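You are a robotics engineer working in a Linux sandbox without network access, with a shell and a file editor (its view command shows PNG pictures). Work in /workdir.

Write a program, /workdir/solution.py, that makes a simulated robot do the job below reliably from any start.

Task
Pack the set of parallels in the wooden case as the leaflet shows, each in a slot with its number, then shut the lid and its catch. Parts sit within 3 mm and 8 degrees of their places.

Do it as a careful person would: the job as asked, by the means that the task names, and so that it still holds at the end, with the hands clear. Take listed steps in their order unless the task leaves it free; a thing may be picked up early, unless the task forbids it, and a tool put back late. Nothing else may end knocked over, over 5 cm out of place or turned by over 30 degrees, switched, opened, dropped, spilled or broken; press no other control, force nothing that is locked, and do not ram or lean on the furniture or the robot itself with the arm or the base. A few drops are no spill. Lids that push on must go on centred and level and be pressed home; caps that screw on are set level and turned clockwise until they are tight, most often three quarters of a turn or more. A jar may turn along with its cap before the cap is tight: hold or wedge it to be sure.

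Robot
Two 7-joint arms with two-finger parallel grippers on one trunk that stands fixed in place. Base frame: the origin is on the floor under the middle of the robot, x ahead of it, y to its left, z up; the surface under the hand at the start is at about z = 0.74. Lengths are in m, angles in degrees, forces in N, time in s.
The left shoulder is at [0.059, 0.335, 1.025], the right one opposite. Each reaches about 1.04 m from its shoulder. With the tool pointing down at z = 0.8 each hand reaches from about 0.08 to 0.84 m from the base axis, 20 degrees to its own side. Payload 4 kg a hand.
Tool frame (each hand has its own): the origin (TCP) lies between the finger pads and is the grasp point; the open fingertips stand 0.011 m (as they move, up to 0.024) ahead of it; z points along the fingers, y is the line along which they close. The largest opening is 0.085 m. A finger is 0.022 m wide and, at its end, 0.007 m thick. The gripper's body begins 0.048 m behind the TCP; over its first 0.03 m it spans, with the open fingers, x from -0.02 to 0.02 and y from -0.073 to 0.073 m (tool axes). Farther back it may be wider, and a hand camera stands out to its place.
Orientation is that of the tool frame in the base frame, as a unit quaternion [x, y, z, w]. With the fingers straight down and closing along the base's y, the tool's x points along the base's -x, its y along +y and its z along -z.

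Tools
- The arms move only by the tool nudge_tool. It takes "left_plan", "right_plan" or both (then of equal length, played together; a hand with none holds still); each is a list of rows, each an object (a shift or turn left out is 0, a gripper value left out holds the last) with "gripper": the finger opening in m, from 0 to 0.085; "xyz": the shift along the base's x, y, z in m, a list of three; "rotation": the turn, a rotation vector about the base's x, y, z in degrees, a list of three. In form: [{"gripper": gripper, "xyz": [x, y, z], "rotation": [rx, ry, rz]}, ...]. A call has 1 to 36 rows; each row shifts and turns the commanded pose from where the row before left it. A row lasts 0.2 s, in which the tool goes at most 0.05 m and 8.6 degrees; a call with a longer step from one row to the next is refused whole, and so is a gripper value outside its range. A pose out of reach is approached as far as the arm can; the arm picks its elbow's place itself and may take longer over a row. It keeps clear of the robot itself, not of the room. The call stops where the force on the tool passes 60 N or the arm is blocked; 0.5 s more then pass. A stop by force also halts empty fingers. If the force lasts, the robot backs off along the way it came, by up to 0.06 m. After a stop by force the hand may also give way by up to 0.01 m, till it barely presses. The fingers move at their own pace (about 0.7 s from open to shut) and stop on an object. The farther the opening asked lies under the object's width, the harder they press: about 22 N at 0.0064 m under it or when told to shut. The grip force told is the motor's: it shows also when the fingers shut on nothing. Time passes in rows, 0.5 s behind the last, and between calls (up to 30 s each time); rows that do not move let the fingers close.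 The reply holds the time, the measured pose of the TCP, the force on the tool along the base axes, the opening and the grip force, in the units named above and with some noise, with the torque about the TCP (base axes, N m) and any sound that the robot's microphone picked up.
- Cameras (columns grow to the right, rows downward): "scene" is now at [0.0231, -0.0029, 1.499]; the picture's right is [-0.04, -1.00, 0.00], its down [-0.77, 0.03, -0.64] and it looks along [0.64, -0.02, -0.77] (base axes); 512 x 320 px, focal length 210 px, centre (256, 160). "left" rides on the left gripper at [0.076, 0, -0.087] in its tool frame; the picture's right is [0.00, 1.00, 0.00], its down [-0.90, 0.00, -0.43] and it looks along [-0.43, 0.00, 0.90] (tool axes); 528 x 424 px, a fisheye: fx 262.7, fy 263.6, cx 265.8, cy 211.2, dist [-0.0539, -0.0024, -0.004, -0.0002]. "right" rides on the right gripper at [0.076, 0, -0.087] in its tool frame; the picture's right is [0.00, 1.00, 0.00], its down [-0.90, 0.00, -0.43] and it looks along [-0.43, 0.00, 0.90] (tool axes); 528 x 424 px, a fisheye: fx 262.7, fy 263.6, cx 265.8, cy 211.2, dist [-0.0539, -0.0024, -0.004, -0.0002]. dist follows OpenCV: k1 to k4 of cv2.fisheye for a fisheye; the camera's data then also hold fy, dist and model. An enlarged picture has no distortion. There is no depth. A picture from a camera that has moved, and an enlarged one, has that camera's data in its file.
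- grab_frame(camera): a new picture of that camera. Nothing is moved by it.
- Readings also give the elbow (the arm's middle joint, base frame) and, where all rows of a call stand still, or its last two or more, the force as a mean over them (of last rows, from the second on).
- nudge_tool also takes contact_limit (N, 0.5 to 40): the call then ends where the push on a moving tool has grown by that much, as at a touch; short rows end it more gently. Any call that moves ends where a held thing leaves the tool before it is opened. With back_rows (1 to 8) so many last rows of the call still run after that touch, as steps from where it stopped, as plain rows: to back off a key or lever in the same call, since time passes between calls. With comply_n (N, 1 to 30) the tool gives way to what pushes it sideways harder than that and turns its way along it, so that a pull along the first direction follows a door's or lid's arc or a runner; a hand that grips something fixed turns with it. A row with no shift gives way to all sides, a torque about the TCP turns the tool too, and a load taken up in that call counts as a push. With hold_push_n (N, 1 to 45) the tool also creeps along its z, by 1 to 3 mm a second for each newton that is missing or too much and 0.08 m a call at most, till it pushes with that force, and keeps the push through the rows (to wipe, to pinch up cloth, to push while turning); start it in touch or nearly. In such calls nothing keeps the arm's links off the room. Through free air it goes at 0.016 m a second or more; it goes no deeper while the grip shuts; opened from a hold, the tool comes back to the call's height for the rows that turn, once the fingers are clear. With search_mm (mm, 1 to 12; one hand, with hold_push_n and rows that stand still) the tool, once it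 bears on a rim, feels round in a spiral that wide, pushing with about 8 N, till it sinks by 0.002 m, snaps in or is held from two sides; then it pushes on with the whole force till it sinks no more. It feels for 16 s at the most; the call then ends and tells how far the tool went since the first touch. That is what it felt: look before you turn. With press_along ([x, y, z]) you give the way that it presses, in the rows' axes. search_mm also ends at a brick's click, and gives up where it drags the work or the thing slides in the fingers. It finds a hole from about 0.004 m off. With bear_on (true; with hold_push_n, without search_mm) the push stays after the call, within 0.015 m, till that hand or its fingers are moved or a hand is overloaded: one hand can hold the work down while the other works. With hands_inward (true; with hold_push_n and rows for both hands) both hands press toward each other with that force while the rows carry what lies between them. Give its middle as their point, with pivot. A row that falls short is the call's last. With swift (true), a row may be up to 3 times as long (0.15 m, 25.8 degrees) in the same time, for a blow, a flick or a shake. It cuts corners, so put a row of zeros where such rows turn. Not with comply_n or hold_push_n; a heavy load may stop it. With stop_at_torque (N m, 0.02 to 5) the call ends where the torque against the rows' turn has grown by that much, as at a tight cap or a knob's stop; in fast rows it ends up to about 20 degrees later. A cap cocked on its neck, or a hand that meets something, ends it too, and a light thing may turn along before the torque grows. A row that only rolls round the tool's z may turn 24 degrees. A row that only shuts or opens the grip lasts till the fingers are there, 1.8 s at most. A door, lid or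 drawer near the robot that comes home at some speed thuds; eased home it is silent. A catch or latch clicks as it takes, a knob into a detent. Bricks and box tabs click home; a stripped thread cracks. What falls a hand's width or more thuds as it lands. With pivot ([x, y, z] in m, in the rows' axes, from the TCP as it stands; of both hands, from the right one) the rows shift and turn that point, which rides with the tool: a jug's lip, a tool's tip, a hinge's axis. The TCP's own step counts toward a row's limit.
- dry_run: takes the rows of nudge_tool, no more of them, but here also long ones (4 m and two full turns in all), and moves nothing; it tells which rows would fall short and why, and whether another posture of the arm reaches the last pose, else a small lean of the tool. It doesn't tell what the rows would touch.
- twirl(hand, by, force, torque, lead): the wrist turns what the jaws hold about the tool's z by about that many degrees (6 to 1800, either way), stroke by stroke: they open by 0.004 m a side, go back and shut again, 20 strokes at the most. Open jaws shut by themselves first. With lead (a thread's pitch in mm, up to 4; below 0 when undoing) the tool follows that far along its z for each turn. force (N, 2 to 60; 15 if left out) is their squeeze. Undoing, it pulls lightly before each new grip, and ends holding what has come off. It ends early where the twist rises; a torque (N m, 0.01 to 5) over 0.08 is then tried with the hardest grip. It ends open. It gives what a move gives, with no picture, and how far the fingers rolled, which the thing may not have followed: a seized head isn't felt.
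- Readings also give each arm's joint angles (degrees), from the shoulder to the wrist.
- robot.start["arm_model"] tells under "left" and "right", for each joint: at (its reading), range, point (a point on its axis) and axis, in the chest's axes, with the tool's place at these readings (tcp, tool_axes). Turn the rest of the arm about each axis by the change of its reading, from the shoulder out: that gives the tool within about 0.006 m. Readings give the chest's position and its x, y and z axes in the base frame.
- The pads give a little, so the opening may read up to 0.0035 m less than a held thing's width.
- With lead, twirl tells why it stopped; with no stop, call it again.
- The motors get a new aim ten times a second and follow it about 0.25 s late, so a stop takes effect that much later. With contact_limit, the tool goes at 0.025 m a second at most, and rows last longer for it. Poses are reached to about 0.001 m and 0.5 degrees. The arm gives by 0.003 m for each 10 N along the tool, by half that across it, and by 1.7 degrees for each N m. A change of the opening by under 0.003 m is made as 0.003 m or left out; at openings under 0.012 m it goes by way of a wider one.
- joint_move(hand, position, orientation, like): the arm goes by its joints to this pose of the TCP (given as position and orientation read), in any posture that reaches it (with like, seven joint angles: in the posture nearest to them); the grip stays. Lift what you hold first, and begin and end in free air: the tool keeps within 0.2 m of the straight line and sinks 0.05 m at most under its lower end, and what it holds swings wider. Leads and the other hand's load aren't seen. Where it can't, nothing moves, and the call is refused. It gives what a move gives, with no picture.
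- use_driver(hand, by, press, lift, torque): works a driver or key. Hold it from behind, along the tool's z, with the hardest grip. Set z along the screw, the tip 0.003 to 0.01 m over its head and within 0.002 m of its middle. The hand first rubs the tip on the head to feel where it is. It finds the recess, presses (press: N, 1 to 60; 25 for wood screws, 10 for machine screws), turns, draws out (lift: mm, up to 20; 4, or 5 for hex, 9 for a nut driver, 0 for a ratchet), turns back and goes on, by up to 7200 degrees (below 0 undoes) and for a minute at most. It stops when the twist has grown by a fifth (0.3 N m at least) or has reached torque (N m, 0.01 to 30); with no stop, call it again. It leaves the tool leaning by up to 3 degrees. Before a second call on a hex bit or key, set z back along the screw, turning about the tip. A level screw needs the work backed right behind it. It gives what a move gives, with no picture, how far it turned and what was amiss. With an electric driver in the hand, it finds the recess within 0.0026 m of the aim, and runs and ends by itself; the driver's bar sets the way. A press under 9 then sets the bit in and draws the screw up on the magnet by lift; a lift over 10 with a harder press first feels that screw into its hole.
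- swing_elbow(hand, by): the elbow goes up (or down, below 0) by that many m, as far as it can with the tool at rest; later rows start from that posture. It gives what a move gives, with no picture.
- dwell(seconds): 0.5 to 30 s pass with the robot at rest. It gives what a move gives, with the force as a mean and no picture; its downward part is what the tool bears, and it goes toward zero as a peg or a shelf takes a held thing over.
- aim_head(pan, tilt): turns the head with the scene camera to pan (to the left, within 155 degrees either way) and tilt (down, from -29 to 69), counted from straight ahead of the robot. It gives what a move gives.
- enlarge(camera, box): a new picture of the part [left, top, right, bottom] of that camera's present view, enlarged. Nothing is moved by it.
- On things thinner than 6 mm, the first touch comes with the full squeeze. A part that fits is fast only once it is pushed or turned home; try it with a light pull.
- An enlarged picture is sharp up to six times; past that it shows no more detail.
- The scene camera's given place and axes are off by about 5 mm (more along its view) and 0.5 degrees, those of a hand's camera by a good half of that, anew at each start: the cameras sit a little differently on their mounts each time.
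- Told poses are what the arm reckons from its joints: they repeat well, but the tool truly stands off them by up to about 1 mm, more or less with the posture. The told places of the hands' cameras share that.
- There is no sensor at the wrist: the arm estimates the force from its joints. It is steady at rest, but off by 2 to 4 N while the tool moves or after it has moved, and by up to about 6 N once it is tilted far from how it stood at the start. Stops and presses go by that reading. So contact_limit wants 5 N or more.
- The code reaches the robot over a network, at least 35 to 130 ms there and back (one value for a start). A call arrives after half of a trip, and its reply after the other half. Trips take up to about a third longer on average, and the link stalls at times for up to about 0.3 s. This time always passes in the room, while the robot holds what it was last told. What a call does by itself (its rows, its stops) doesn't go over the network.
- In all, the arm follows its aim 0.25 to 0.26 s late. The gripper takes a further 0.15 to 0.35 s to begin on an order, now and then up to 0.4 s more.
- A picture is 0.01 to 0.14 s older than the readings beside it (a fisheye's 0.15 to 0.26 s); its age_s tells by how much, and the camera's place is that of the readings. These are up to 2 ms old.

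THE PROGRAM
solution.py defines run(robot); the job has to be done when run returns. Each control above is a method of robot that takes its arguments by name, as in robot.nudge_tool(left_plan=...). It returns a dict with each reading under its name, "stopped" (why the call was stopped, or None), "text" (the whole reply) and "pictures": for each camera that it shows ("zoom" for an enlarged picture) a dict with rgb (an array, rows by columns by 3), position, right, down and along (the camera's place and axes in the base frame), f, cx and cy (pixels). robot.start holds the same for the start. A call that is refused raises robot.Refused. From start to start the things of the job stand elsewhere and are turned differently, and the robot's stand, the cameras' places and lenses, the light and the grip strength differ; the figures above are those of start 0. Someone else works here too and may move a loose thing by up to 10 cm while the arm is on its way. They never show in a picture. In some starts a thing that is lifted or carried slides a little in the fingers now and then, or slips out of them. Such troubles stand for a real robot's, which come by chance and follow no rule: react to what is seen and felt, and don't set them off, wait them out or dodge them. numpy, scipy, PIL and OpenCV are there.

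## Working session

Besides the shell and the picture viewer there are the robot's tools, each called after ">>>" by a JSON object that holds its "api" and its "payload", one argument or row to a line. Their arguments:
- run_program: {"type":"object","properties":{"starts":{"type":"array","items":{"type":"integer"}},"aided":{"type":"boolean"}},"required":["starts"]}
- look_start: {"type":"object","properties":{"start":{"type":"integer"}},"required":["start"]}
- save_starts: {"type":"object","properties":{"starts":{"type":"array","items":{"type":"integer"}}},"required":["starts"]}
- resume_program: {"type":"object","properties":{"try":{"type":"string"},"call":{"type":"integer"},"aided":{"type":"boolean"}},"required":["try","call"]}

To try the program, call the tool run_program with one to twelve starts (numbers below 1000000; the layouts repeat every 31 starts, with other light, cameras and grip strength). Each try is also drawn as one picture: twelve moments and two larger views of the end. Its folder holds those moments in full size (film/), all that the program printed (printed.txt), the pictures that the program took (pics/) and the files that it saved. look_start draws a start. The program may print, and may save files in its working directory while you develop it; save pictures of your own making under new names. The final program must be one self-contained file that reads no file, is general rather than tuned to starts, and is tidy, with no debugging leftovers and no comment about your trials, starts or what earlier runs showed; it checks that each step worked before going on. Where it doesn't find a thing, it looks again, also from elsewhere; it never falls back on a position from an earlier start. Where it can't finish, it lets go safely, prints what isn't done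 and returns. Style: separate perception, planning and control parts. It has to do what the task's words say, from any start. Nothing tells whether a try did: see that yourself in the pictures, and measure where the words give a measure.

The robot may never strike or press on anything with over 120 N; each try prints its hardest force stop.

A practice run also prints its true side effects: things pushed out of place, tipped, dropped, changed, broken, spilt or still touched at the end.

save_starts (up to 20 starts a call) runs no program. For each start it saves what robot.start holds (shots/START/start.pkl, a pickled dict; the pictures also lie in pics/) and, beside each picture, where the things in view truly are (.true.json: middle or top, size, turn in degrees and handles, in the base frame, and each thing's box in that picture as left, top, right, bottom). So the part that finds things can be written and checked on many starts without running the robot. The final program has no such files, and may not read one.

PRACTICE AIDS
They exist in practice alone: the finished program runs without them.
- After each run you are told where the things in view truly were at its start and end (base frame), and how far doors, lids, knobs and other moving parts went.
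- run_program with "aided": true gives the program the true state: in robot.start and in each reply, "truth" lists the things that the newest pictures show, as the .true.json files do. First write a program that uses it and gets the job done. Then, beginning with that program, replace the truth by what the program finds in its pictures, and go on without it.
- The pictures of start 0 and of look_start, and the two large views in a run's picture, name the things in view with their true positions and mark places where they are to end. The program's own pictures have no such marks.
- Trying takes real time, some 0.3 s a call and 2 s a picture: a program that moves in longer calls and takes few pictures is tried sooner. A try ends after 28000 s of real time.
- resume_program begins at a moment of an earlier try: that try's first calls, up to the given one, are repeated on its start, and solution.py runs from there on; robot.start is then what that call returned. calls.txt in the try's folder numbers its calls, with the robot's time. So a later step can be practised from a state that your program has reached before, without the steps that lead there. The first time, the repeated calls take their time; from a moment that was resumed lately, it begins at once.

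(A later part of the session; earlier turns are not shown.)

```bash
cd /workdir && cat src/20_plan.py src/40_survey.py
```

```text
# ======================================================================================
# Planning
# ======================================================================================
# A pose is [x, y, z, yaw, lean x, lean y]: the TCP, the way the camera stands out from an
# upright tool, and the way and angle by which the fingers then swing out of the vertical.
FINGERS_DOWN = np.diag([1.0, -1.0, -1.0])
CLEARANCE, TRUNK_ROOM = 20 * MM, 0.15


def pose_axes(poses):
    poses = np.atleast_2d(poses)
    zero = np.zeros(len(poses))
    lean = turn(np.c_[poses[:, 5], -poses[:, 4], zero])
    return lean @ turn(np.c_[zero, zero, poses[:, 3]]) @ FINGERS_DOWN


def pose_frame(pose):
    return Frame(np.array(pose[:3]), pose_axes(pose)[0])


def frame_pose(frame, near_yaw):
    along = frame.R[:, 2]
    lean = along[:2] / np.sinc(np.arccos(np.clip(-along[2], -1, 1)) / np.pi)
    yaw = azimuth(turn([-lean[1], lean[0], 0.0]) @ frame.R[:, 0])
    return np.r_[frame.p, near_yaw + wrap(yaw - near_yaw), lean]


def pose_distance(a, b):
    d = np.asarray(b) - a
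    return (np.linalg.norm(d[..., :3], axis=-1) + 0.06 * np.abs(d[..., 3])
            + 0.15 * np.linalg.norm(d[..., 4:], axis=-1))


def between(a, b, step=0.012):
    return np.linspace(a, b, int(pose_distance(a, b) / step) + 2)


def wall_boxes(case):
    inner = np.roll(rectangle(*INSERT_HALF), 1, axis=0)
    return [Box.spanning(case, a - CASE_HEIGHT * UP, b) for a, b in zip(rectangle(*CASE_HALF), inner)]


def lid_boxes(case, angle):
    """The hollow lid and, last, the hasp that stands out from its front."""
    lid, x, y, z = lid_frame(case, angle), CASE_HALF[0], -LID_LENGTH, LID_DEPTH
    spans = [([-x, y, z - LID_WALL], [x, 0, z]), ([-x, y, 0], [x, y + LID_WALL, z]),
             ([-x, -LID_WALL, 0], [x, 0, z]), ([-x, y, 0], [LID_WALL - x, 0, z]),
             ([x - LID_WALL, y, 0], [x, 0, z]),
             ([-HASP_WIDTH / 2, y - HASP_LENGTH - 3 * MM, 8 * MM], [HASP_WIDTH / 2, y, 30 * MM])]
    return [Box.spanning(lid, low, high) for low, high in spans]


def hand_balls(opening, width=np.inf):
    """The gripper, its camera and the wrist as balls [x, y, z, radius] in the tool's frame.

    With a width, the pads are also taken as they stand when shut on something that wide.
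    """
    g, tip = opening / 2 / MM, tip_reach(opening) / MM
    balls = []
    for s in (-1, 1):
        for x, y in itertools.product((-7.5, 0, 7.5), {g, min(g, width / 2 / MM)}):
            balls += [[x, s * (y + 3.5), tip - z, 3.5] for z in (3.5, 12, 22, 33)]
        balls += [[0, s * (g + 6), tip - z, 8] for z in (13, 23, 33)]
        knuckle = np.array([50 + 0.25 * g, -71 - 0.3 * g])
        for t in np.linspace(0, 1, 6):
            y, z = (1 - t) * np.array([g + 10, tip - 48]) + t * knuckle
            balls += [[x, s * y, z, 12] for x in (-6, 6)]
        balls += [[x, s * (8 + 0.4 * g), -45, 10] for x in (-10, 10)]
        balls += [[50, s * y, -160, 22] for y in (10, 30)]
    balls += [[0, 0, -z, 41] for z in (90, 115, 135)]
    balls += [[0, 0, -z, 48] for z in (170, 200, 230, 260, 290, 315)]
    balls += [[84, 0, -100, 21], [60, 0, -118, 14]]
    return np.array(balls) * MM


def ways_out(tools, distances):
    """Shifts that draw each tool off what it has between its fingers, as steeply as can be."""
    across = np.array([tool.R[:, 1] for tool in tools])
    return unit(UP + 1e-9 - across * across[:, 2:])[:, None] * np.array(distances)[:, None]


class Reach:
    """Where one arm can put its tool, with the elbow held up, and what it would touch there."""

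    def __init__(self, shoulder):
        self.shoulder = np.array(shoulder)

    def outward(self, point):
        return azimuth(np.asarray(point)[..., :3] - self.shoulder)

    def pose(self, frame):
        return frame_pose(frame, self.outward(frame.p))

    def joints(self, poses, axes):
        wrist = poses[:, :3] - WRIST_TO_TCP * axes[:, :, 2]
        span = np.linalg.norm(wrist - self.shoulder, axis=1, keepdims=True)
        along = (wrist - self.shoulder) / span
        foot = np.minimum((UPPER_ARM ** 2 - FOREARM ** 2 + span ** 2) / (2 * span), UPPER_ARM)
        rise = np.sqrt(UPPER_ARM ** 2 - foot ** 2)
        return self.shoulder + foot * along + rise * unit(UP - along * along[:, 2:]), wrist

    def slack(self, poses):
        """The least room to a joint's end; 1 is ample, and below 0 is too near."""
        poses = np.atleast_2d(poses)
        axes = pose_axes(poses)
        elbow, wrist = self.joints(poses, axes)
        forearm = unit(wrist - elbow)
        x, y, z = np.einsum('ni,nij->jn', forearm, axes)
        bend, roll = np.arccos(np.clip(z, -1, 1)), np.arctan2(y, x)
        planes = unit(np.cross(forearm, [self.shoulder - elbow, axes[:, :, 2]]) + 1e-9)
        twist = np.arccos(np.clip(np.sum(planes[0] * planes[1], axis=1), -1, 1))
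        span = np.linalg.norm(wrist - self.shoulder, axis=1)
        wound = np.abs(poses[:, 3] - self.outward(wrist))
        return np.min([(0.724 - span) / 0.03, (span - 0.28) / 0.03,
                       (np.linalg.norm(wrist[:, :2], axis=1) - TRUNK_ROOM) / 0.03,
                       (112 * DEG - bend) / (10 * DEG), (bend - 15 * DEG) / (10 * DEG),
                       (125 * DEG - twist) / (20 * DEG), (160 * DEG - np.abs(roll)) / (20 * DEG),
                       (170 * DEG - wound) / (20 * DEG)], axis=0)

    def clearance(self, poses, balls, boxes):
        """The least distance of the hand's balls, and of the arm, from the boxes (to 40 mm)."""
        poses = np.atleast_2d(poses)
        axes = pose_axes(poses)
        elbow, wrist = self.joints(poses, axes)
        share = np.linspace(0, 1, 7)[:, None]
        hand = poses[:, None, :3] + balls[:, :3] @ axes.transpose(0, 2, 1)
        arm = np.concatenate([elbow[:, None] + share * (end - elbow)[:, None]
                              for end in (wrist, self.shoulder)], axis=1)
        least = np.full(len(poses), 40 * MM)
        for points, radii in ((hand, balls[:, 3]), (arm, np.full(arm.shape[1], 55 * MM))):
            middles = points.mean(axis=0)
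            sizes = np.linalg.norm(points - middles, axis=-1).max(axis=0) + radii
            for box in boxes:
                near = box.distance(middles) < sizes + 40 * MM
                if near.any():
                    gaps = box.distance(points[:, near]) - radii[near]
                    least = np.minimum(least, gaps.min(axis=1))
        return least

    def boxes(self, tool, opening):
        """The arm with its tool at a frame, as boxes for the other arm to keep clear of."""
        (elbow,), (wrist,) = self.joints(tool.p[None], tool.R[None])
        spans = np.array([[[-42, -72, -135], [42, 72, -80]], [[40, -22, -132], [106, 22, -78]],
                          [[-48, -52, -360], [73, 52, -135]]]) * MM
        limbs = [Box(frame_along((elbow + end) / 2, unit(end - elbow)),
                     np.array([np.linalg.norm(end - elbow) / 2, 0, 0]) + 55 * MM)
                 for end in (wrist, self.shoulder)]
        return finger_boxes(tool, opening) + [Box.spanning(tool, *span) for span in spans] + limbs

    def leaned(self, poses):
        """The poses, leaned away from the shoulder by as little more as the arm needs."""
        out = np.c_[0 * poses[:, :4], unit(poses[:, :2] - self.shoulder[:2])]
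        tries = poses + np.arange(0, 50, 5)[:, None, None] * DEG * out
        slack = self.slack(tries.reshape(-1, 6)).reshape(tries.shape[:2])
        return tries[np.minimum(slack, 0.4).argmax(axis=0), np.arange(len(poses))]


def lowest_clear(reach, poses, heights, balls, boxes):
    """The poses, each at the first of some heights at which it is clear and within reach."""
    found = []
    for height in heights:
        poses[:, 2] = TABLE_Z + height
        tries = reach.leaned(poses)
        usable = reach.slack(tries) > 0
        for some in (slice(first, first + 40) for first in range(0, len(tries), 40)):
            usable[some] &= reach.clearance(tries[some], balls, boxes) > CLEARANCE + 3 * MM
        found.extend(tries[usable])
        poses = poses[~usable]
        if usable.all():
            break
    return found


def cheapest_way(nodes, cost, is_free):
    """The way from the first node to the second, or None; steps are checked only as needed."""
    lengths = pose_distance(nodes[:, None], nodes)
    near = lengths <= np.sort(lengths, axis=1)[:, :45][:, -1:]
    pairs = np.argwhere(near | near.T)
    graph = csr_array((cost(*nodes[pairs.T]) + 0.01, tuple(pairs.T)))
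    for _ in range(400):
        onward, path = dijkstra(graph, indices=1, return_predecessors=True)[1], [0]
        while path[-1] > 1 or len(path) == 1:
            path.append(onward[path[-1]])
        if path[-1] != 1:
            return None
        blocked = [(b, a) for a, b in zip(path, path[1:]) if not is_free(tuple(nodes[a]), tuple(nodes[b]))]
        if not blocked:
            return list(nodes[path])
        graph[tuple(np.transpose(blocked))] = np.inf
    return None


def find_route(reach, start, goal, balls, boxes, hazard=None, gates=None):
    """Poses that lead from start to goal clear of the boxes, by a roadmap.

    A way's cost is its length, weighted by the hazard at its points if that is given.
    The gates are poses worth trying in narrow places.
    """
    ends = np.array([start, goal])
    room = np.minimum(reach.clearance(ends, balls, boxes) - 1.5 * MM, CLEARANCE)
    slack = np.minimum(reach.slack(ends) - 0.15, 0.0)

    @cache
    def is_free(a, b):
        poses = between(a, b)
        near = pose_distance(ends[:, None], poses[None])
        needed = np.minimum((room[:, None] + 0.12 * near).min(axis=0), CLEARANCE)
        least = np.minimum((slack[:, None] + 1.5 * near).min(axis=0), 0.0)
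        return np.all(reach.slack(poses) >= least) and np.all(reach.clearance(poses, balls, boxes) >= needed)

    def cost(a, b):
        weights = 1.0 if hazard is None else 1 + hazard(np.linspace(a, b, 9)[1::2, ..., :3]).mean(axis=0)
        return pose_distance(a, b) * weights

    def shortened(way):
        if len(way) < 2:
            return []
        sums = np.cumsum(cost(np.array(way[:-1]), np.array(way[1:])))
        k = next((k for k in range(len(way) - 1, 1, -1)
                  if cost(way[0], way[k]) < 1.1 * sums[k - 1] and is_free(tuple(way[0]), tuple(way[k]))), 1)
        return [way[k]] + shortened(way[k:])

    if is_free(tuple(start), tuple(goal)) and (hazard is None or pose_distance(start, goal) < 0.12):
        return [goal]
    backs = -pose_axes(ends)[:, :, 2]
    exits = [end + np.r_[length * way, 0, 0, 0] for length in (0.015, 0.035, 0.07, 0.14, 0.25)
             for end, way in zip([*ends, *ends], [UP, UP, *unit(backs + 0.01)])]
    exits += list(reach.leaned(np.array(exits) * [1, 1, 1, 1, 0, 0]))
    nodes = [start, goal, *np.array(exits)[reach.clearance(exits, balls, boxes) > min(room)]]
    lowest, random = (balls[:, 2] + balls[:, 3]).max() + CLEARANCE, np.random.default_rng(1)
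    low = [] if hazard is None else [(400, 0.1, (5, 20, 35, 60, 130, 240))]
    high = [(50, 0.1, (100, 180, 260)), (80, 0.15, (240, 320)), (150, 0.2, (60, 190, 330))]
    if gates is not None:
        nodes += lowest_clear(reach, gates, lowest + np.array([5, 20, 35, 60]) * MM, balls, boxes)
    for count, spread, heights in low + 2 * high:
        poses = start + random.uniform(-0.1, 1.1, (count, 1)).clip(0, 1) * (goal - start)
        poses[:, [0, 1, 3]] += random.normal(0, spread, (count, 3)) * [1.3, 0.6, 4]
        poses[:, 4:] *= random.uniform(-0.5, 1.5, (count, 1)).clip(0, 1)
        nodes += lowest_clear(reach, poses[np.lexsort((poses[:, 0], poses[:, 1] // 0.1))],
                              lowest + np.array(heights) * MM, balls, boxes)
        way = cheapest_way(np.array(nodes), cost, is_free)
        if way:
            return shortened(way)
    raise Trouble('no clear way for the arm')


def overlook(reach, x, y):
    """The pose that puts a hand's camera high over a place of the bench, or as near as it gets."""
    eye = np.array([x, y, TABLE_Z + 0.45])
    out = heading(reach.outward(eye))
    poses = np.array([np.r_[eye - back * out, 0.0, 20 * DEG * out[:2]] for back in np.arange(0, 0.3, 0.02)])
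    poses[:, :3] -= pose_axes(poses) @ CAMERA_PLACE
    return poses[np.minimum(reach.slack(poses), 0.0).argmax()]


def eyes_over(point, height):
    """Places for a camera about straight over a point, each with a cost."""
    return eyes_around(point, height, [np.zeros(3)]) + [
        (eye, cost + 0.08) for eye, cost in eyes_around(point, height, slant=0.25)]


def eyes_around(point, height, sides=None, slant=0.42):
    """Places for a camera that looks down on a point at a slant from some sides."""
    sides = [heading(a * DEG) for a in range(0, 360, 60)] if sides is None else sides
    return [(point + more * height * (UP + slant * side), 0.4 * (more - 1))
            for side in sides for more in (1, 1.3, 1.7)]


def vantages(reach, now, points, eyes, balls, boxes, screens, yaws=None):
    """Poses from which the hand's camera looks down on the points, the handiest first."""
    out = reach.outward(points.mean(axis=0))
    yaws = out + np.arange(-150, 151, 30) * DEG if yaws is None else yaws
    marks = np.vstack([points, points.mean(axis=0) + 0.3 * (points - points.mean(axis=0))])
    hidden = [np.any([box.hides(eye, marks) for box in screens], axis=0) for eye, _ in eyes]
    eyes = [(eye, cost + lost.mean()) for (eye, cost), lost in zip(eyes, hidden)
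            if lost[len(points):].mean() < 0.55]
    table = [np.r_[eye, out + wrap(yaw - out), lean * DEG * heading(out)[:2], cost + 0.003 * lean]
             for (eye, cost), yaw, lean in itertools.product(eyes, yaws, range(0, 41, 10))]
    if not table:
        return
    poses, costs = np.array(table)[:, :6], np.array(table)[:, 6]
    axes = pose_axes(poses)
    rays = unit((points[None] - poses[:, None, :3]) @ (axes @ CAMERA_AXES))
    shown = np.mean((rays[..., 2] > np.cos(52 * DEG)) & (np.abs(rays[..., 1] + 0.24) < 0.42), axis=1)
    poses[:, :3] -= axes @ CAMERA_PLACE
    costs = costs + 0.3 * pose_distance(now, poses) + 0.5 * (1 - shown)
    usable = np.flatnonzero((reach.slack(poses) > 0.2) & (shown > 0.6))
    for k in usable[np.argsort(costs[usable])]:
        if reach.clearance(poses[k], balls, boxes)[0] > CLEARANCE:
            yield poses[k]


class Scout:
    """Moves the hands' cameras about to find out where things are."""

    def __init__(self, robot):
        self.arms = [Arm(robot, 'left'), Arm(robot, 'right')]
        self.reaches = [arm.reach for arm in self.arms]
        self.bench = None

    # ---- sharing the room ----
    def other(self, arm):
        return self.arms[1 - self.arms.index(arm)]

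    def boxes_for(self, arm):
        """All that an arm must keep clear of, the other arm with its load too."""
        other = self.other(arm)
        load = [] if other.load is None else [other.load.kind.box(other.tool @ other.load.frame)]
        return self.bench.boxes() + other.reach.boxes(other.tool, other.opening) + load

    def rest(self, arm):
        pose = np.array([0.42, 0.48 * arm.side, TABLE_Z + 0.33, 0.0, 0.0, 0.0])
        if pose_distance(arm.aim, pose) > 0.02:
            arm.travel(pose, self.boxes_for(arm))
        arm.untwist()

    def use(self, arm):
        """Takes the other arm out of this one's way."""
        self.rest(self.other(arm))
        if arm.is_twisted() and arm.load is None:
            self.rest(arm)
        return arm

    def arm_of(self, reach):
        return self.use(self.arms[self.reaches.index(reach)])

    def nearest_arm(self, point):
        return min(self.arms, key=lambda arm: abs(point[1] - arm.reach.shoulder[1]))

    def check_time(self):
        if max(arm.reading['time_s'] for arm in self.arms) > TIME_LIMIT:
            raise Hopeless('the job takes too long')

    def close_views(self, arm, points, eyes, yaws=None):
        """Up to four enlarged pictures of the points, each from another place."""
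        boxes, tried = self.bench.boxes(), []
        for pose in vantages(arm.reach, arm.aim, points, eyes, arm.balls(), boxes,
                             self.bench.lid_boxes(), yaws):
            eye = pose_frame(pose)(CAMERA_PLACE)
            if all(level_distance(eye, other) > 0.055 for other in tried):
                tried.append(eye)
                self.use(arm).travel(pose, boxes, rest=2)
                yield arm.zoom(points)
            if len(tried) == 4:
                return

    # ---- the first look round ----
    def survey(self):
        views = [arm.first_view for arm in self.arms]
        for arm in self.arms:
            arm.follow([np.r_[arm.aim[:2], TABLE_Z + 0.4, arm.aim[3:]]])
            arm.untwist()
            arm.follow([overlook(arm.reach, 0.65, 0.33 * arm.side)], rest=1)
            views.append(arm.look())
        left = self.arms[0]
        for x, y in ((0.68, 0.03), (0.76, 0.1), (0.6, 0.0)):
            left.follow([overlook(left.reach, x, y)], rest=1)
            views.append(left.look())
            case = find_case(views[-1])
            if case is not None:
                break
        else:
            raise Trouble('the case was not found')
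        self.bench = lay_out(views, case)
        for view in self.wide_views(case.p) if len(self.bench.racks) < 2 else ():
            views.append(view)
            self.bench = lay_out(views, case)
            if len(self.bench.racks) > 1:
                break
        for arm in self.arms:
            self.calibrate(arm)
        self.read_racks()
        for kind in (STONE, BOTTLE):
            with attempt():
                self.search(kind, views=views)

    def calibrate(self, arm):
        """Finds how a hand's camera sits on its mount, by the case as seen from two sides."""
        views, cases = [], []
        for side in (1, -1, 1, -1):
            case = self.bench.case
            points, eyes = case(1.15 * ARROWS[[0, 7, 24, 31]]), eyes_over(case.p, 0.2)
            yaws = arm.reach.outward(case.p) + side * np.arange(70, 111, 20) * DEG
            view = next(self.close_views(arm, points, eyes, yaws), None)
            if view is not None:
                _, rough = match_case(view, case, 0.16, np.arange(-2, 3) * DEG, MM)
                views.append(view)
                cases.append(refine_case(view, rough, rough.p, [], calibrated=False))
            if view is None or cases[-1] is None:
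                self.find_case_again(arm)
                views, cases = [], []
            if len(views) == 2:
                arm.mount, case = fit_mount(views, cases)
                log('CAL', arm.hand, arm.mount.p / MM, Rotation.from_matrix(arm.mount.R).as_rotvec(degrees=True), case.p, case.yaw / DEG)
                return self.bench.place_case(case)
        raise Trouble('the case could not be seen closely')

    def read_racks(self):
        """Notes the parallels that stand in the racks."""
        found = []
        for rack in self.bench.racks:
            top, best = rack.shifted(20 * MM * UP), []
            points = Box(top, np.array([0.13, 0.055, 0.0])).points()
            for view in self.close_views(self.nearest_arm(rack.p), points, eyes_over(top.p, 0.24)):
                best = max(best, find_parallels(view, rack), key=len)
                if len(best) == len(SIZES):
                    break
            found += best
        self.bench.parts += name_parallels(found)
        log('RACK', [(p.kind.name[:2], (p.frame.p[:2] / MM).round().tolist()) for p in self.bench.parts])

    # ---- looking again ----
    def find_case_again(self, arm):
        bench = self.bench
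        for shift in (0.0, 0.0), (0.06, 0.06), (-0.06, -0.06):
            self.use(arm).travel(overlook(arm.reach, *bench.case.p[:2] + shift), bench.boxes(), rest=2)
            case = find_case(arm.look(), bench.packed())
            log('CASE AGAIN', show(case and bench.case.inverse() @ case))
            if case is not None:
                return bench.place_case(case)
        raise Hopeless('the open case was not found again')

    def wide_views(self, near):
        """Pictures from high over the bench, the first of them near a point."""
        places = [np.array([x, y]) for x in (0.55, 0.75) for y in (-0.3, -0.1, 0.1, 0.3)]
        for place in sorted(places, key=lambda place: level_distance(place, near)):
            arm = self.use(self.nearest_arm(place))
            arm.travel(overlook(arm.reach, *place), self.bench.boxes(), rest=2)
            yield arm.look()

    def likely_places(self, kind, near, views):
        """Lists of points near which a part may be: where it was lost, and where its colour shows."""
        bench = self.bench
        if near is not None:
            yield [near]
        alike = [case_box(bench.case)] if 'steel' in kind.colours else wall_boxes(bench.case)
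        screens = bench.screens() + [box.grown(4 * MM) for box in alike]
        more = ([view] for view in self.wide_views(bench.case.p if near is None else near))
        for some in itertools.chain([views], more):
            spots = [spot for view in some for spot in sightings(view, kind, bench.top, screens)]
            log('SPOTS', kind.name, [(p[:2].round(3).tolist(), round(a * 1e6)) for p, a in spots])
            yield [point for point, _ in sorted(spots, key=lambda spot: -spot[1])]
        yield from bench.case(rectangle(*INSERT_HALF / 2))[:, None]

    def search(self, kind, near=None, views=()):
        """Finds a part of a kind that is not where it was last seen, and notes it."""
        known, tried = self.bench.count(kind), []
        for points in self.likely_places(kind, near, views):
            new = (point for point in points if all(level_distance(point, old) > 0.03 for old in tried))
            for point in itertools.islice(new, 2):
                self.check_time()
                tried.append(point)
                leads = [part.box().frame.p for part in self.examine(kind, point)]
                for lead in [lead for lead in leads if level_distance(lead, point) > 0.045][:1]:
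                    self.examine(kind, lead)
                if self.bench.count(kind) > known:
                    return
        raise Missing(f'the {kind.name} was not found')

    def views_around(self, point):
        """Enlarged pictures of a place on the bench from several sides."""
        point, arm, views = np.r_[point[:2], INSERT_Z], self.nearest_arm(point), []
        for arm in (arm, self.other(arm)):
            if len(views) < 3:
                views += self.close_views(arm, point + rectangle(0.09, 0.09), eyes_around(point, 0.2))
        return views

    def examine(self, kind, point):
        """Notes the parts that have turned up or moved near a point, and returns them."""
        bench, views = self.bench, self.views_around(point)
        if len(views) < 2:
            return []
        for part, frame in seen_leans(views, bench):
            part.frame = frame
        moved = seem_moved(views, bench)
        strays = [part for part in bench.loose() if part.astray and part not in moved
                  and part.kind is kind and level_distance(part.box().frame.p, point) < 10 * MM]
        for part in moved + strays:
            bench.take(part)
        count = len(bench.parts)
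        bottle = find_bottle(views, point, bench.screens()) if kind is BOTTLE else None
        if bottle is not None:
            bench.note(BOTTLE, bottle)
        for part in iter(partial(find_block, views, bench), None):
            bench.note(part.kind, part.frame)
        found = bench.parts[count:]
        bench.parts += [part for part in moved if part.kind in bench.missing() and not any(
            new.kind is part.kind and new.box().distance(part.frame.p) < 0.03 for new in found)]
        log('FOUND', kind.name, 'near', point[:2], len(views), 'moved', [p.kind.name[:2] for p in moved], found=found)
        return sorted(found + moved, key=lambda part: part.kind is not kind)
```

```bash
cd /workdir && head -c 29500 src/22_plan_moves.py
```

```text
# ---- what stands on the bench ---------------------------------------------------------
@dataclass
class Bench:
    top: Box
    racks: list
    leaflets: list
    case: Frame
    parts: list = field(default_factory=list)
    lid: float = LID_OPEN
    former: list = field(default_factory=list)      # parts as they lay when they were taken

    def place_case(self, case):
        self.case = case
        for part in self.parts:
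            if part.seat is not None:
                part.frame = case @ part.kind.seat(part.seat)

    def with_case_at(self, case):
        bench = replace(self, parts=[replace(part) for part in self.parts])
        bench.place_case(case)
        return bench

    def loose(self, *kinds):
        return [part for part in self.parts if part.seat is None and (not kinds or part.kind in kinds)]

    def packed(self, *kinds):
        return [part for part in self.parts if part.seat is not None and (not kinds or part.kind in kinds)]

    def count(self, kind):
        return sum(part.kind is kind for part in self.parts)

    def missing(self):
        """The kinds of block of which not all are known."""
        return [kind for kind in (STONE, *PARALLELS.values()) if self.count(kind) < len(kind.seats)]

    def free_seats(self, kind):
        return sorted(set(range(len(kind.seats))) - {part.seat for part in self.packed(kind)})

    def take(self, part):
        """Strikes a part off; its place stays as a hint for searches."""
        self.parts.remove(part)
        self.former.append(part)

    def with_part_at(self, part, frame):
        return replace(self, parts=[p for p in self.parts if p is not part] + [Part(part.kind, frame)])

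    def note(self, kind, frame):
        """Adds a part that was searched for; it may have come to rest in its seat."""
        for seat in self.free_seats(kind):
            place = self.case @ kind.seat(seat)
            ends = np.outer([-0.5, 0.5], [0, 0, 0] if kind.is_round else [kind.size[0], 0, 0])
            misses = [np.abs(like(ends) - place(ends)).max() for like in like_frames(kind, frame)]
            if min(misses) < 2 * MM and frame.R[2, 2] > np.cos(6 * DEG):
                return self.parts.append(Part(kind, place, seat))
        self.parts.append(Part(kind, frame, astray=True))

    def lid_boxes(self):
        return [box.grown(3 * MM) for box in lid_boxes(self.case, self.lid)]

    def screens(self, without=None):
        """What may hide a part from a camera."""
        others = [part.box().grown(MM) for part in self.parts if part is not without]
        return self.lid_boxes() + self.leaflets + others

    def furniture(self):
        return self.fixtures() + [case_box(self.case)] + lid_boxes(self.case, self.lid)

    def fixtures(self):
        return [rack_box(rack) for rack in self.racks] + self.leaflets

    def boxes(self, without=None, lid=True, sunk=0.0):
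        """Everything that a hand must keep clear of; the case and the racks maybe sunk a little."""
        (x, y, _), edge = self.top.frame.p, self.top.half[1] + 40 * MM
        floor = Frame.level(x, y, TABLE_Z)
        around = [Box.spanning(floor, [-self.top.half[0], -1, -0.2], [1, 1, 0]),
                  Box.spanning(floor, [-self.top.half[0], edge, 0], [1, 1, 0.08]),
                  Box.spanning(floor, [-self.top.half[0], -1, 0], [1, -edge, 0.08])]
        holders = [rack_box(rack.shifted(-sunk * UP)) for rack in self.racks]
        holders.append(case_box(self.case.shifted(-sunk * UP)))
        return (around + holders + self.leaflets + (self.lid_boxes() if lid else [])
                + [part.box() for part in self.parts if part is not without])

    def hazard(self, points, scatter=12 * MM):
        """How bad it would be to drop a part at the points; best is low over the bare bench."""
        seated = [self.case.local(part.frame.p)[1] for part in self.parts
                  if part.seat is not None and part.kind not in (STONE, BOTTLE)]
        (x, y), height = CASE_HALF, points[..., 2] - TABLE_Z
        clutter = [(8, Box.spanning(self.case, [-x, min(seated + [y]), -1], [x, y, 1])),
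                   (20, Box.spanning(self.case, [-x, y, -1], [x, y + 85 * MM, 1])),
                   (1, Box(self.case, np.r_[x, y, 1])), *[(15, box) for box in self.leaflets],
                   *[(4, Box(rack, np.array([RACK_SIZE[0] / 2, 50 * MM, 1]))) for rack in self.racks]]
        scatter = scatter + 0.15 * np.maximum(height - 0.05, 0)
        near = sum(weight * np.exp(-np.maximum(box.distance(points), 0) / (1.5 * scatter))
                   for weight, box in clutter)
        edge = 60 / (1 + np.exp(np.minimum(-self.top.distance(points) / scatter - 1.5, 20)))
        return near + edge + 30 * height + 150 * np.maximum(points[..., 0] - 0.76, 0)

    def gates(self):
        """Poses in which a hand may take a load past the ends of the open lid, but for their height."""
        return np.array([np.r_[self.case([end * (CASE_HALF[0] + gap * MM), y * MM, 0.0]),
                               wrap(self.case.yaw, np.pi) + yaw * DEG, -end * lean * DEG * self.case.R[:2, 0]]
                         for end, gap, y, yaw, lean in itertools.product(
                             (-1, 1), (28, 40, 55, 75, 100), (30, 85, 150, 215), (-90, 0, 90), (0, 20, 40))])


def rack_box(rack):
    return Box(rack.shifted(-RACK_SIZE[2] / 2 * UP), RACK_SIZE / 2)


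def leaflet_box(length, corner):
    """The leaflet, which leans back from its foot, with the stand behind it."""
    foot = corner @ Frame(np.zeros(3), turn([0.0, LEAFLET_LEAN, 0.0]))
    return Box.spanning(foot, [-8 * MM, -22 * MM, 0], [0.17, length + 0.15, LEAFLET_HEIGHT])


def lay_out(views, case):
    """The bench with its racks and leaflet, from wide pictures; the first two may be from anywhere."""
    lid = Box.spanning(lid_frame(case, LID_OPEN), [-CASE_HALF[0], -LID_LENGTH - HASP_LENGTH, 0],
                       [CASE_HALF[0], 0, LID_DEPTH])
    maps = [BenchMap(view, [box.grown(4 * MM) for box in (case_box(case), lid)]) for view in views]
    low, high = np.percentile(np.vstack([m.top() for m in maps[2:]]), [0.2, 99.8], axis=0)
    top, racks = Box.spanning(Frame(np.zeros(3)), np.r_[low, 0], np.r_[high, 2]), []
    for _, rack in sorted((found for m in maps for found in m.racks()), key=lambda found: -found[0]):
        if all(np.linalg.norm(rack.p - other.p) > 0.1 for other in racks):
            racks.append(rack)
    feet = [foot for foot in (m.leaflet(top) for m in maps[2:]) if foot is not None]
    leaflets = [leaflet_box(*max(feet, key=lambda foot: foot[0]))] if feet else []
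    log('LAY', low, high, [r.p for r in racks], [(round(f[0], 3), f[1].p, round(f[1].yaw / DEG)) for f in feet], case.p, case.yaw / DEG)
    return Bench(top, racks, leaflets, case)


# ---- taking and placing ---------------------------------------------------------------
LIFT = 27 * MM                      # how far over a loose part the fingers wait and lift it
HOVER, DOOR = 18 * MM, 55 * MM      # how far over its seat a part is looked at, and comes in
RELEASE_LEAN = 3 * DEG              # off a parallel's taller neighbour, for the fingers to open
NUDGE_GAP = 17 * MM                 # how far behind a part the fingertips come down to push it


@dataclass
class Grip:
    tool: Frame                     # in the part's frame
    width: float
    cost: float = 0.0
    play: float = 12 * MM           # how much wider than the part the fingers open

    @property
    def opening(self):
        return min(self.width + min(self.play, 1.5 * self.width), FULL_OPENING)


@dataclass
class Move:
    reach: Reach
    part: Part
    grip: Grip
    start: Frame                    # the part's frame, turned the way in which it is gripped
    goal: Frame
    seat: int
    cost: float
    onward: 'Move' = None           # how the other arm takes the part over at the goal


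@dataclass
class Nudge:
    reach: Reach
    part: Part
    tool: Frame                     # where the shut fingers come down
    shift: np.ndarray
    on_top: bool                    # whether they press on the part, or push it from behind
    cost: float


def cheapest(moves):
    usable = [move for move in moves if move is not None and np.isfinite(move.cost)]
    return min(usable, key=lambda move: move.cost, default=None)


def pinches(face, width, depth, leans, offsets, cost=0.0, most=20 * MM):
    """Grips on a face of a part, whose z points out; the tool leans in the plane of its pads."""
    for lean, offset in itertools.product(np.array(leans) * DEG, offsets):
        axes = turn([0.0, -lean, 0.0]) @ FINGERS_DOWN
        corner = FINGER_WIDTH / 2 * abs(np.sin(lean))
        tip = np.array([offset, 0.0, max(-most, corner - depth)])
        yield Grip(face @ Frame(tip - tip_reach(width) * axes[:, 2], axes), width,
                   cost + (lean / (30 * DEG)) ** 2 * (1 if lean > 0 else 3) + (offset / (45 * MM)) ** 2)


def offsets_along(kind):
    return [0.0] if kind.is_round else np.array([0, -0.16, 0.16, -0.32, 0.32, -0.44, 0.44]) * kind.size[0]


def top_grips(kind, leans=range(-20, 41, 10), offsets=(0.0,)):
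    """Grips in which a part can be put into its seat."""
    depth = CAP_HEIGHT - 3 * MM if kind.is_round else kind.height - RECESS_DEPTH - 1.5 * MM
    grips = list(pinches(Frame(np.zeros(3)), kind.top[1], depth, leans, offsets))
    if depth > 15 * MM:
        grips += pinches(Frame(np.zeros(3)), kind.top[1], depth, leans, offsets, 0.3, 12 * MM)
    return grips


def long_grips(kind):
    """Grips on both ends of the oilstone. It swivels in them at a touch, so they can't seat it."""
    top, depth = Frame.level(0, 0, 0, np.pi / 2), kind.height - RECESS_DEPTH - 1.5 * MM
    return list(pinches(top, kind.top[0], depth, range(-20, 51, 10), [0.0], 0.4)) if kind is STONE else []


def all_top_grips(kind):
    return top_grips(kind, range(-50, 51, 10), offsets_along(kind))


def side_grips(part):
    """Grips on a part that lies on its side, or nearly; its frame is taken with y upward."""
    kind, (_, thickness, height) = part.kind, part.kind.size
    if kind.is_round:
        face = Frame(np.array([0, 5 * MM, 11 * MM - height]), np.eye(3)[:, [2, 0, 1]])
        ways = [(face, thickness, 14 * MM, 0.0)]
    else:
        middle, ways = Frame(-height / 2 * UP, turn([-np.pi / 2, 0.0, 0.0])), []
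        slope = np.arctan2(part.frame.R[2, 2], abs(part.frame.R[2, 1]))
        for roll in {0.0, slope if abs(slope) < 38 * DEG else 0.0}:
            across, deep = np.abs(turn([roll, 0.0, 0.0])[1:, 1:]) @ [height, thickness]
            face = middle @ Frame(np.zeros(3), turn([roll, 0.0, 0.0])) @ Frame(deep / 2 * UP)
            ways += [(face, across, deep + more * MM, abs(roll) + 0.5 * (more < 0)) for more in (4, -0.3)]
    leans = (0, -10, 10, 20) if thickness < 5 * MM else (0, -15, 15, 30)
    grips = [grip for face, width, depth, cost in ways for side in (face, face @ Frame.level(0, 0, 0, np.pi))
             for grip in pinches(side, width, depth, leans, offsets_along(kind), cost, 35 * MM)]
    return grips + [replace(grip, play=5 * MM, cost=grip.cost + 1) for grip in grips]


def end_grips(kind):
    """Grips by its faces on a block whose end points up."""
    end = Frame(np.array([kind.size[0], 0, -kind.height]) / 2, turn([0.0, np.pi / 2, 0.0]))
    return [grip for yaw in (0, np.pi) for grip in
            pinches(end @ Frame.level(0, 0, 0, yaw), kind.size[1], 25 * MM, range(-30, 31, 15), [0.0], 1.0)]


def like_frames(kind, frame):
    """The frames in which a part looks just as it does in this one."""
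    return [frame @ Frame.level(0, 0, 0, a * DEG) for a in range(0, 360, 30 if kind.is_round else 180)]


def nearest_like(kind, frame, other):
    return max(like_frames(kind, frame), key=lambda like: np.trace(like.R.T @ other.R))


def rate(reach, tools, shifts, balls, boxes):
    """A cost for each tool frame; infinite where the arm can't make all the shifts from it."""
    poses = np.array([reach.pose(tool) for tool in tools])
    paths = poses[:, None] + np.concatenate([shifts, 0 * shifts], axis=-1)
    slack = reach.slack(paths.reshape(-1, 6)).reshape(len(tools), -1).min(axis=1)
    costs = np.full(len(tools), np.inf)
    usable = np.flatnonzero((slack > -0.1) & (np.linalg.norm(poses[:, 4:], axis=1) < 70 * DEG))
    if len(usable):
        room = np.min([reach.clearance(poses, balls, boxes) for poses in paths[usable].swapaxes(0, 1)], 0)
        cost = 0.5 * np.exp(-slack[usable] / 0.4) + np.exp(-np.maximum(room, 0) / (4 * MM))
        wound = np.abs(poses[usable, 3] - reach.outward(poses[usable]))
        costs[usable] = np.where(room > 0, cost + 0.04 * wound, np.inf)
    return costs


def best_turns(reach, kind, frame, grips, boxes, shifts, rises=(0, 15 * MM, 30 * MM)):
    """For each grip the cheapest of a frame's likes, as (cost, frame).

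    The hand has to make the shifts from there, and after each to draw back by the rises.
    """
    frames, best = like_frames(kind, frame), []
    for spans, group in itertools.groupby(grips, key=lambda grip: (grip.opening, grip.width)):
        group = list(group)
        tools = [like @ grip.tool for grip in group for like in frames]
        ways = np.hstack([shift + ways_out(tools, rises) for shift in shifts])
        costs = rate(reach, tools, ways, hand_balls(*spans), boxes).reshape(len(group), -1)
        best += [(row.min(), frames[row.argmin()]) for row in costs]
    return best


def can_slide(bench, part, shift):
    """Whether a part can be shifted without running into anything or nearing the bench's edge."""
    swept = part.box().points(10 * MM) + np.linspace(0, 1, 20)[:, None, None] * shift
    rooms = [box.distance(swept).min(axis=1) for box in bench.boxes(without=part)]
    outside = bench.top.distance(swept).max(axis=1)
    if min(room[0] for room in rooms) < -4 * MM and abs(unit(shift) @ part.frame.R[:, 0]) < 0.95:
        return False                # it stands in a groove
    return (all(room.min() > min(room[0], 0) - 1.5 * MM for room in rooms)
            and outside[-1] < max(outside[0], -0.06))


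def slide_clear(bench, part):
    """The least level shift after which a part can be lifted without catching the lid; or None."""
    rising = part.box().points(5 * MM) + np.linspace(0, LIFT + 8 * MM, 8)[:, None, None] * UP
    ways = [heading(part.frame.yaw + a * DEG) for a in (0, 180, 90, 270, 45, 135, 225, 315)]
    for shift in [0 * UP] + [length * MM * way for length in range(20, 81, 15) for way in ways]:
        room = gaps(rising + shift, lid_boxes(bench.case, bench.lid)).min(axis=1)
        needed = 8 * MM if shift.any() else min(max(room[0], 0) - MM, 6 * MM)
        if room[1:].min() > needed and (not shift.any() or can_slide(bench, part, shift)):
            return shift
    return None


def takings(reach, bench, part, grips):
    slide = slide_clear(bench, part)
    if slide is None:
        return [(np.inf, part.frame)] * len(grips)
    shifts = np.linspace(0 * UP, slide, 3 if slide.any() else 1)
    return best_turns(reach, part.kind, part.frame, grips, bench.boxes(without=part), shifts)


def door_shift(case, goal):
    """From a seat to where the hand is free to rise, out from under the open lid."""
    return case.R @ np.array([0.0, min(0.0, 48 * MM - case.local(goal.p)[1]), DOOR])


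def placings(reach, bench, part, goal, grips):
    door = door_shift(bench.case, goal) if case_box(bench.case).distance(goal.p) < 0.04 else DOOR * UP
    shifts = np.array([0 * UP, HOVER * UP, (HOVER * UP + door) / 2, door])
    return best_turns(reach, part.kind, goal, grips, bench.boxes(without=part), shifts, [0])


def way_in(kind, goal, end):
    """The frames by which a part enters its seat: over it, the corner at one end in, and level."""
    corner = np.array([end * kind.size[0] / 2, 0.0, -kind.height])

    def stage(inset, depth, rise):
        tilted = Frame(np.zeros(3)).turned([0.0, end * rise * MM / kind.size[0], 0.0], corner)
        return goal @ tilted.shifted([-end * inset * MM, 0.0, RECESS_DEPTH - depth * MM])

    if kind.is_round:
        return [stage(0, depth, 0) for depth in (-2.5, 2, 3, 3.5)]
    depth, push = (5, 2.2) if kind is STONE else (3.5, 1.2)
    return [stage(4, -2.5, 4 + depth), stage(4, depth, 4 + depth), stage(-push, depth, 4 + depth),
            stage(-1.2, 3.5, 0)]


def plan_insertion(reach, kind, goal, held):
    """The tool's frames on a held part's way in, by an end for which the arm has the range."""
    ways = [[stage @ held.inverse() for stage in way_in(kind, goal, end)] for end in (1, -1)]
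    return max(ways, key=lambda tools: min(*reach.slack([reach.pose(tool) for tool in tools]), 0.3))


def moves_between(reach, bench, parts, goals, grips):
    """The best move of one arm for each of some like parts to each goal: {seat: frame}."""
    ends = {seat: placings(reach, bench, parts[0], goal, grips) for seat, goal in goals.items()}
    for part in parts:
        starts = takings(reach, bench, part, grips)
        for seat, end in ends.items():
            far = abs(part.frame.p[1] - reach.shoulder[1]) - 2 * stands_in(part, goals[seat])
            move = cheapest(Move(reach, part, grip, start, goal, seat, grip.cost + take + place + far)
                            for grip, (take, start), (place, goal) in zip(grips, starts, end))
            if move is not None:
                yield move


def stands_in(part, place):
    """Whether a part is down in a place, if only leaning."""
    offset = place.local(part.frame([0.0, 0.0, -part.kind.height])) + part.kind.height * UP
    return np.abs(offset).max() < 2.5 * MM and part.frame.R[2, 2] > np.cos(SLOT_LEAN + 2 * DEG)


def seat_goals(bench, part):
    """The frames of the free seats for a part, but for those on which something else lies."""
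    kind, others = part.kind, [other.box() for other in bench.loose() if other is not part]
    goals = {seat: bench.case @ kind.seat(seat) for seat in bench.free_seats(kind)}
    return {seat: goal for seat, goal in goals.items()
            if all(box.distance(kind.box(goal).points(4 * MM)).min() > 0 for box in others)}


def has_open_seat(reaches, bench, part):
    """Whether a hand could put a part into a seat, once it had it."""
    return any(np.isfinite(cost) for reach in reaches for goal in seat_goals(bench, part).values()
               for cost, _ in placings(reach, bench, part, goal, top_grips(part.kind)))


def plan_moves(reaches, bench, parts, grips):
    """The cheapest moves that bring some like parts, or one of them, into free seats."""
    goals = seat_goals(bench, parts[0])
    moves = [move for reach in reaches for move in moves_between(reach, bench, parts, goals, grips)]
    for count in range(min(len(parts), len(goals)), 0, -1):
        sets = [some for some in itertools.combinations(moves, count)
                if len({move.part for move in some}) == len({move.seat for move in some}) == count]
        if sets:
            return list(min(sets, key=lambda some: sum(move.cost for move in some)))
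    return []


def go_straight(reaches, bench, kind):
    """Whether all loose parts of a kind can be brought straight to their seats."""
    parts = bench.loose(kind)
    return not parts or len(plan_moves(reaches, bench, parts, top_grips(kind))) == len(parts)


def on_bench(kind, frame):
    """The frame raised or lowered till the part touches the bench."""
    return frame.shifted((TABLE_Z - kind.box(frame).points()[:, 2].min()) * UP)


def on_its_side(kind, frame):
    """The frame in which a part lies on the bench, if it turns as little as need be."""
    frame = max(like_frames(kind, frame), key=lambda like: like.R[2, 1])
    return on_bench(kind, frame.turned(upturn(frame.R[:, 1]), kind.box(frame).frame.p))


def free_spots(bench, kind, frame):
    """Frames in which to put a part down on the bench, tilted like a given one; the handiest first."""
    rest = on_bench(kind, frame).shifted(-kind.box(frame).frame.p * [1, 1, 0])
    spots = [Frame.level(x, y, 0.0, yaw * DEG) @ rest for x in np.arange(0.42, 0.8, 0.04)
             for y in np.arange(-0.48, 0.49, 0.04) for yaw in (0, 90, 180, 270)]
    points = np.array([kind.box(spot).points(25 * MM) for spot in spots])
    room = np.minimum(gaps(points, bench.boxes()[1:]), -bench.top.distance(points) - 30 * MM).min(axis=1)
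    costs = [np.linalg.norm(spot.p - frame.p) + 2 * abs(spot.p[0] - 0.55) for spot in spots]
    return [spots[k] for k in np.argsort(costs + np.exp(-room / (25 * MM))) if room[k] > 25 * MM]


def plan_relay(reaches, bench, part):
    """A move to a free place on the bench, for a part that can't go straight into the case."""
    grips = all_top_grips(part.kind) + long_grips(part.kind)
    able = [reach for reach in reaches
            if any(np.isfinite(cost) for cost, _ in takings(reach, bench, part, grips))]
    for goal in free_spots(bench, part.kind, Frame(part.frame.p))[:32] if able else []:
        later = bench.with_part_at(part, goal)
        if plan_moves(reaches, later, later.parts[-1:], top_grips(part.kind)):
            move = cheapest(move for reach in able
                            for move in moves_between(reach, bench, [part], {None: goal}, grips))
            if move is not None:
                return move
    return None


def meeting_frames(bench, move):
    """Frames in the air for a held part, in which that hand and one on its top lean apart."""
    places = np.array(list(itertools.product((0.44, 0.52, 0.6), (-0.2, -0.1, 0, 0.1, 0.2),
                                             TABLE_Z + np.array([0.1, 0.15, 0.22, 0.3, 0.38]))))
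    places = places[gaps(places, bench.boxes(without=move.part)) > 75 * MM]
    wrist = -move.grip.tool.R[:, 2]
    tilted = Frame(np.zeros(3), turn(upturn(unit(wrist + UP))))
    yaw = np.sign(move.reach.shoulder[1]) * np.pi / 2 - azimuth(tilted.R @ wrist)
    return [Frame.level(*place, yaw + more * DEG) @ tilted for place in places for more in range(-60, 61, 30)]


def plan_onward(taker, bench, move):
    """The same move ended in the air, with the way in which another arm takes over there."""
    part, kind, boxes = move.part, move.part.kind, bench.boxes(without=move.part)
    frames, grips = meeting_frames(bench, move), top_grips(kind, [0, 20], offsets_along(kind)[:5])
    ends = {seat: placings(taker, bench, part, goal, grips) for seat, goal in seat_goals(bench, part).items()}

    def costs(reach, grip):
        tools = [frame @ grip.tool for frame in frames]
        poses = np.array([reach.pose(tool) for tool in tools])
        righting = np.min([reach.slack(poses * [1, 1, 1, 1, k, k]) for k in np.arange(0, 1, 0.15)], axis=0)
        return (rate(reach, tools, ways_out(tools, [0, 40 * MM]), hand_balls(grip.opening), boxes)
                + 10 * (righting < 0))

    back = replace(grips[0], tool=Frame.level(0, 0, 0, np.pi) @ grips[0].tool)
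    rough = (costs(move.reach, move.grip) + np.minimum(costs(taker, grips[0]), costs(taker, back))
             + [3 * (frame.p[2] - TABLE_Z) + np.linalg.norm(frame.p - part.frame.p) for frame in frames])
    for k in np.argsort(rough)[:min(6, np.isfinite(rough).sum())]:
        giver = move.reach.boxes(frames[k] @ move.grip.tool, move.grip.opening)
        starts = best_turns(taker, kind, frames[k], grips, boxes + giver, [0 * UP])
        onward = cheapest(Move(taker, part, grip, start, goal, seat, grip.cost + 2 * take + place)
                          for seat, end in ends.items()
                          for grip, (take, start), (place, goal) in zip(grips, starts, end))
        if onward is not None:
            return replace(move, goal=frames[k], cost=move.cost + rough[k] + onward.cost, onward=onward)
    return None


def plan_handover(reaches, bench, part):
    """A move that rights a lying part: one hand lifts it, and the other takes it by its top."""
    on_end = abs(part.frame.R[2, 0]) > 0.4 and not part.kind.is_round
    grips, plans = side_grips(part) + (end_grips(part.kind) if on_end else []), []
    for giver, taker in (reaches, reaches[::-1]):
        moves = [Move(giver, part, grip, start, None, None, grip.cost + cost)
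                 for grip, (cost, start) in zip(grips, takings(giver, bench, part, grips)) if cost < np.inf]
        plans += [plan_onward(taker, bench, move) for move in sorted(moves, key=lambda move: move.cost)[:4]]
    return cheapest(plans)


def plan_rescue(reaches, bench, part):
    """A move, if there is any, that brings a part nearer to being packed, however it lies."""
    if part.frame.R[2, 2] < np.cos(55 * DEG):
        return plan_handover(reaches, bench, part)
    return (cheapest(plan_moves(reaches, bench, [part], all_top_grips(part.kind)))
            or plan_relay(reaches, bench, part) or plan_handover(reaches, bench, part))


def fingertips_at(point, way):
    """Frames of the shut fingers, square to a way, with the lowest spot of their tips at a point."""
    yaws = azimuth(way) + np.arange(0, 360, 45) * DEG
    leans = [np.zeros(2)] + [lean * DEG * heading(yaw)[:2] for lean in (20, 40, 55) for yaw in yaws]
    return [Frame(point - axes @ np.r_[-np.tanh(10 * axes[2, :2]) * [11 * MM, 7 * MM], tip_reach(0.0)], axes)
            for axes in pose_axes([np.r_[point, yaw, lean] for yaw in yaws[::2] for lean in leans])]


def nudges(reaches, bench, part, shift):
    """Ways to shift a part with the shut fingers."""
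    box, way, flatness = part.box(), unit(shift), abs(part.frame.R[2, 1])
    points, middle = box.points(5 * MM), box.frame.p
    ahead = (points - middle) @ way
    rear, behind = points[ahead < ahead.min() + 10 * MM, 2], middle + (ahead.min() - NUDGE_GAP) * way
    touches = [(np.r_[behind[:2], z], False, 1 - np.abs(way @ part.frame.R).max())
               for z in (rear.min() + 1.5 * MM, rear.max() - 8 * MM)]
    if flatness > 0.8 and not part.kind.is_round:
        eyes = middle + UP + np.outer([0, 0.4 * ahead.max()], way)
        touches += [(eye - box.entry(eye, -UP) * UP, True, 1 - flatness)
                    for eye in eyes if box.hides(eye, eye - 2 * UP)]
    for reach, (point, on_top, slant) in itertools.product(reaches, touches):
        tools = fingertips_at(point, way)
        path = np.linspace(0 * way, shift if on_top else shift + NUDGE_GAP * way, 7)
        costs = rate(reach, tools, np.vstack([path, path[::6] + LIFT * UP]), hand_balls(0.0),
                     bench.boxes(without=part)) + [1 + tool.R[2, 2] + 5 * slant for tool in tools]
        yield Nudge(reach, part, tools[costs.argmin()], path[-1], on_top, costs.min())


def plan_nudge(reaches, bench, part):
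    """The shortest shove after which a hand can take a part; else one to a freer place; or None."""
    points, others = part.box().points(10 * MM), []
    beside = min(bench.parts, key=lambda other: (other is part, other.box().distance(points).min()))
    yaws = np.r_[part.frame.yaw + np.arange(0, 360, 30) * DEG, beside.frame.yaw, beside.frame.yaw + np.pi]
    for length in (0.03, 0.05, 0.08, 0.13, 0.2):
        shoves = [cheapest(nudges(reaches, bench, part, shift))
                  for shift in (length * heading(yaw) for yaw in yaws) if can_slide(bench, part, shift)]
        for shove in sorted(filter(None, shoves), key=lambda shove: shove.cost):
            frame = part.frame.shifted(0.8 * length * unit(shove.shift))
            middle = part.kind.box(frame).frame.p
            if gaps(np.r_[middle[:2], TABLE_Z + 5 * MM], bench.furniture()) > 0:
                frame = on_its_side(part.kind, frame)
            later = bench.with_part_at(part, frame)
            if plan_rescue(reaches, later, later.parts[-1]):
                return shove
            others.append(replace(shove, cost=bench.hazard(middle)))
    return cheapest(shove for shove in others if shove.cost < bench.hazard(part.box().frame.p))


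def plan_next(reaches, bench, kind):
    """Moves, any of which may be the next, toward packing a kind.

    Whatever lies loose on the case comes first, and then the strays of that kind.
    A stray that a hand has set out for in vain is shoved next.
    """
    first = [part for part in bench.loose()
             if part.tries < 2 and np.all(np.abs(bench.case.local(part.box().frame.p)[:2]) < CASE_HALF)]
    rest = [part for part in bench.loose(kind) if part not in first]
    strays = [[part] for part in first + rest if part.astray and part.tries != 1]
    for parts in strays + [[part for part in rest if not part.astray]]:
        upright = [part for part in parts if part.frame.R[2, 2] > np.cos(55 * DEG)]
        moves = (upright and plan_moves(reaches, bench, upright, top_grips(upright[0].kind))
                 or list(filter(None, (plan_rescue(reaches, bench, part) for part in parts))))
        if moves:
            return moves
    stuck = first + [part for part in rest if has_open_seat(reaches, bench, part)]
    return list(filter(None, (plan_nudge(reaches, bench, part) for part in stuck)))
```

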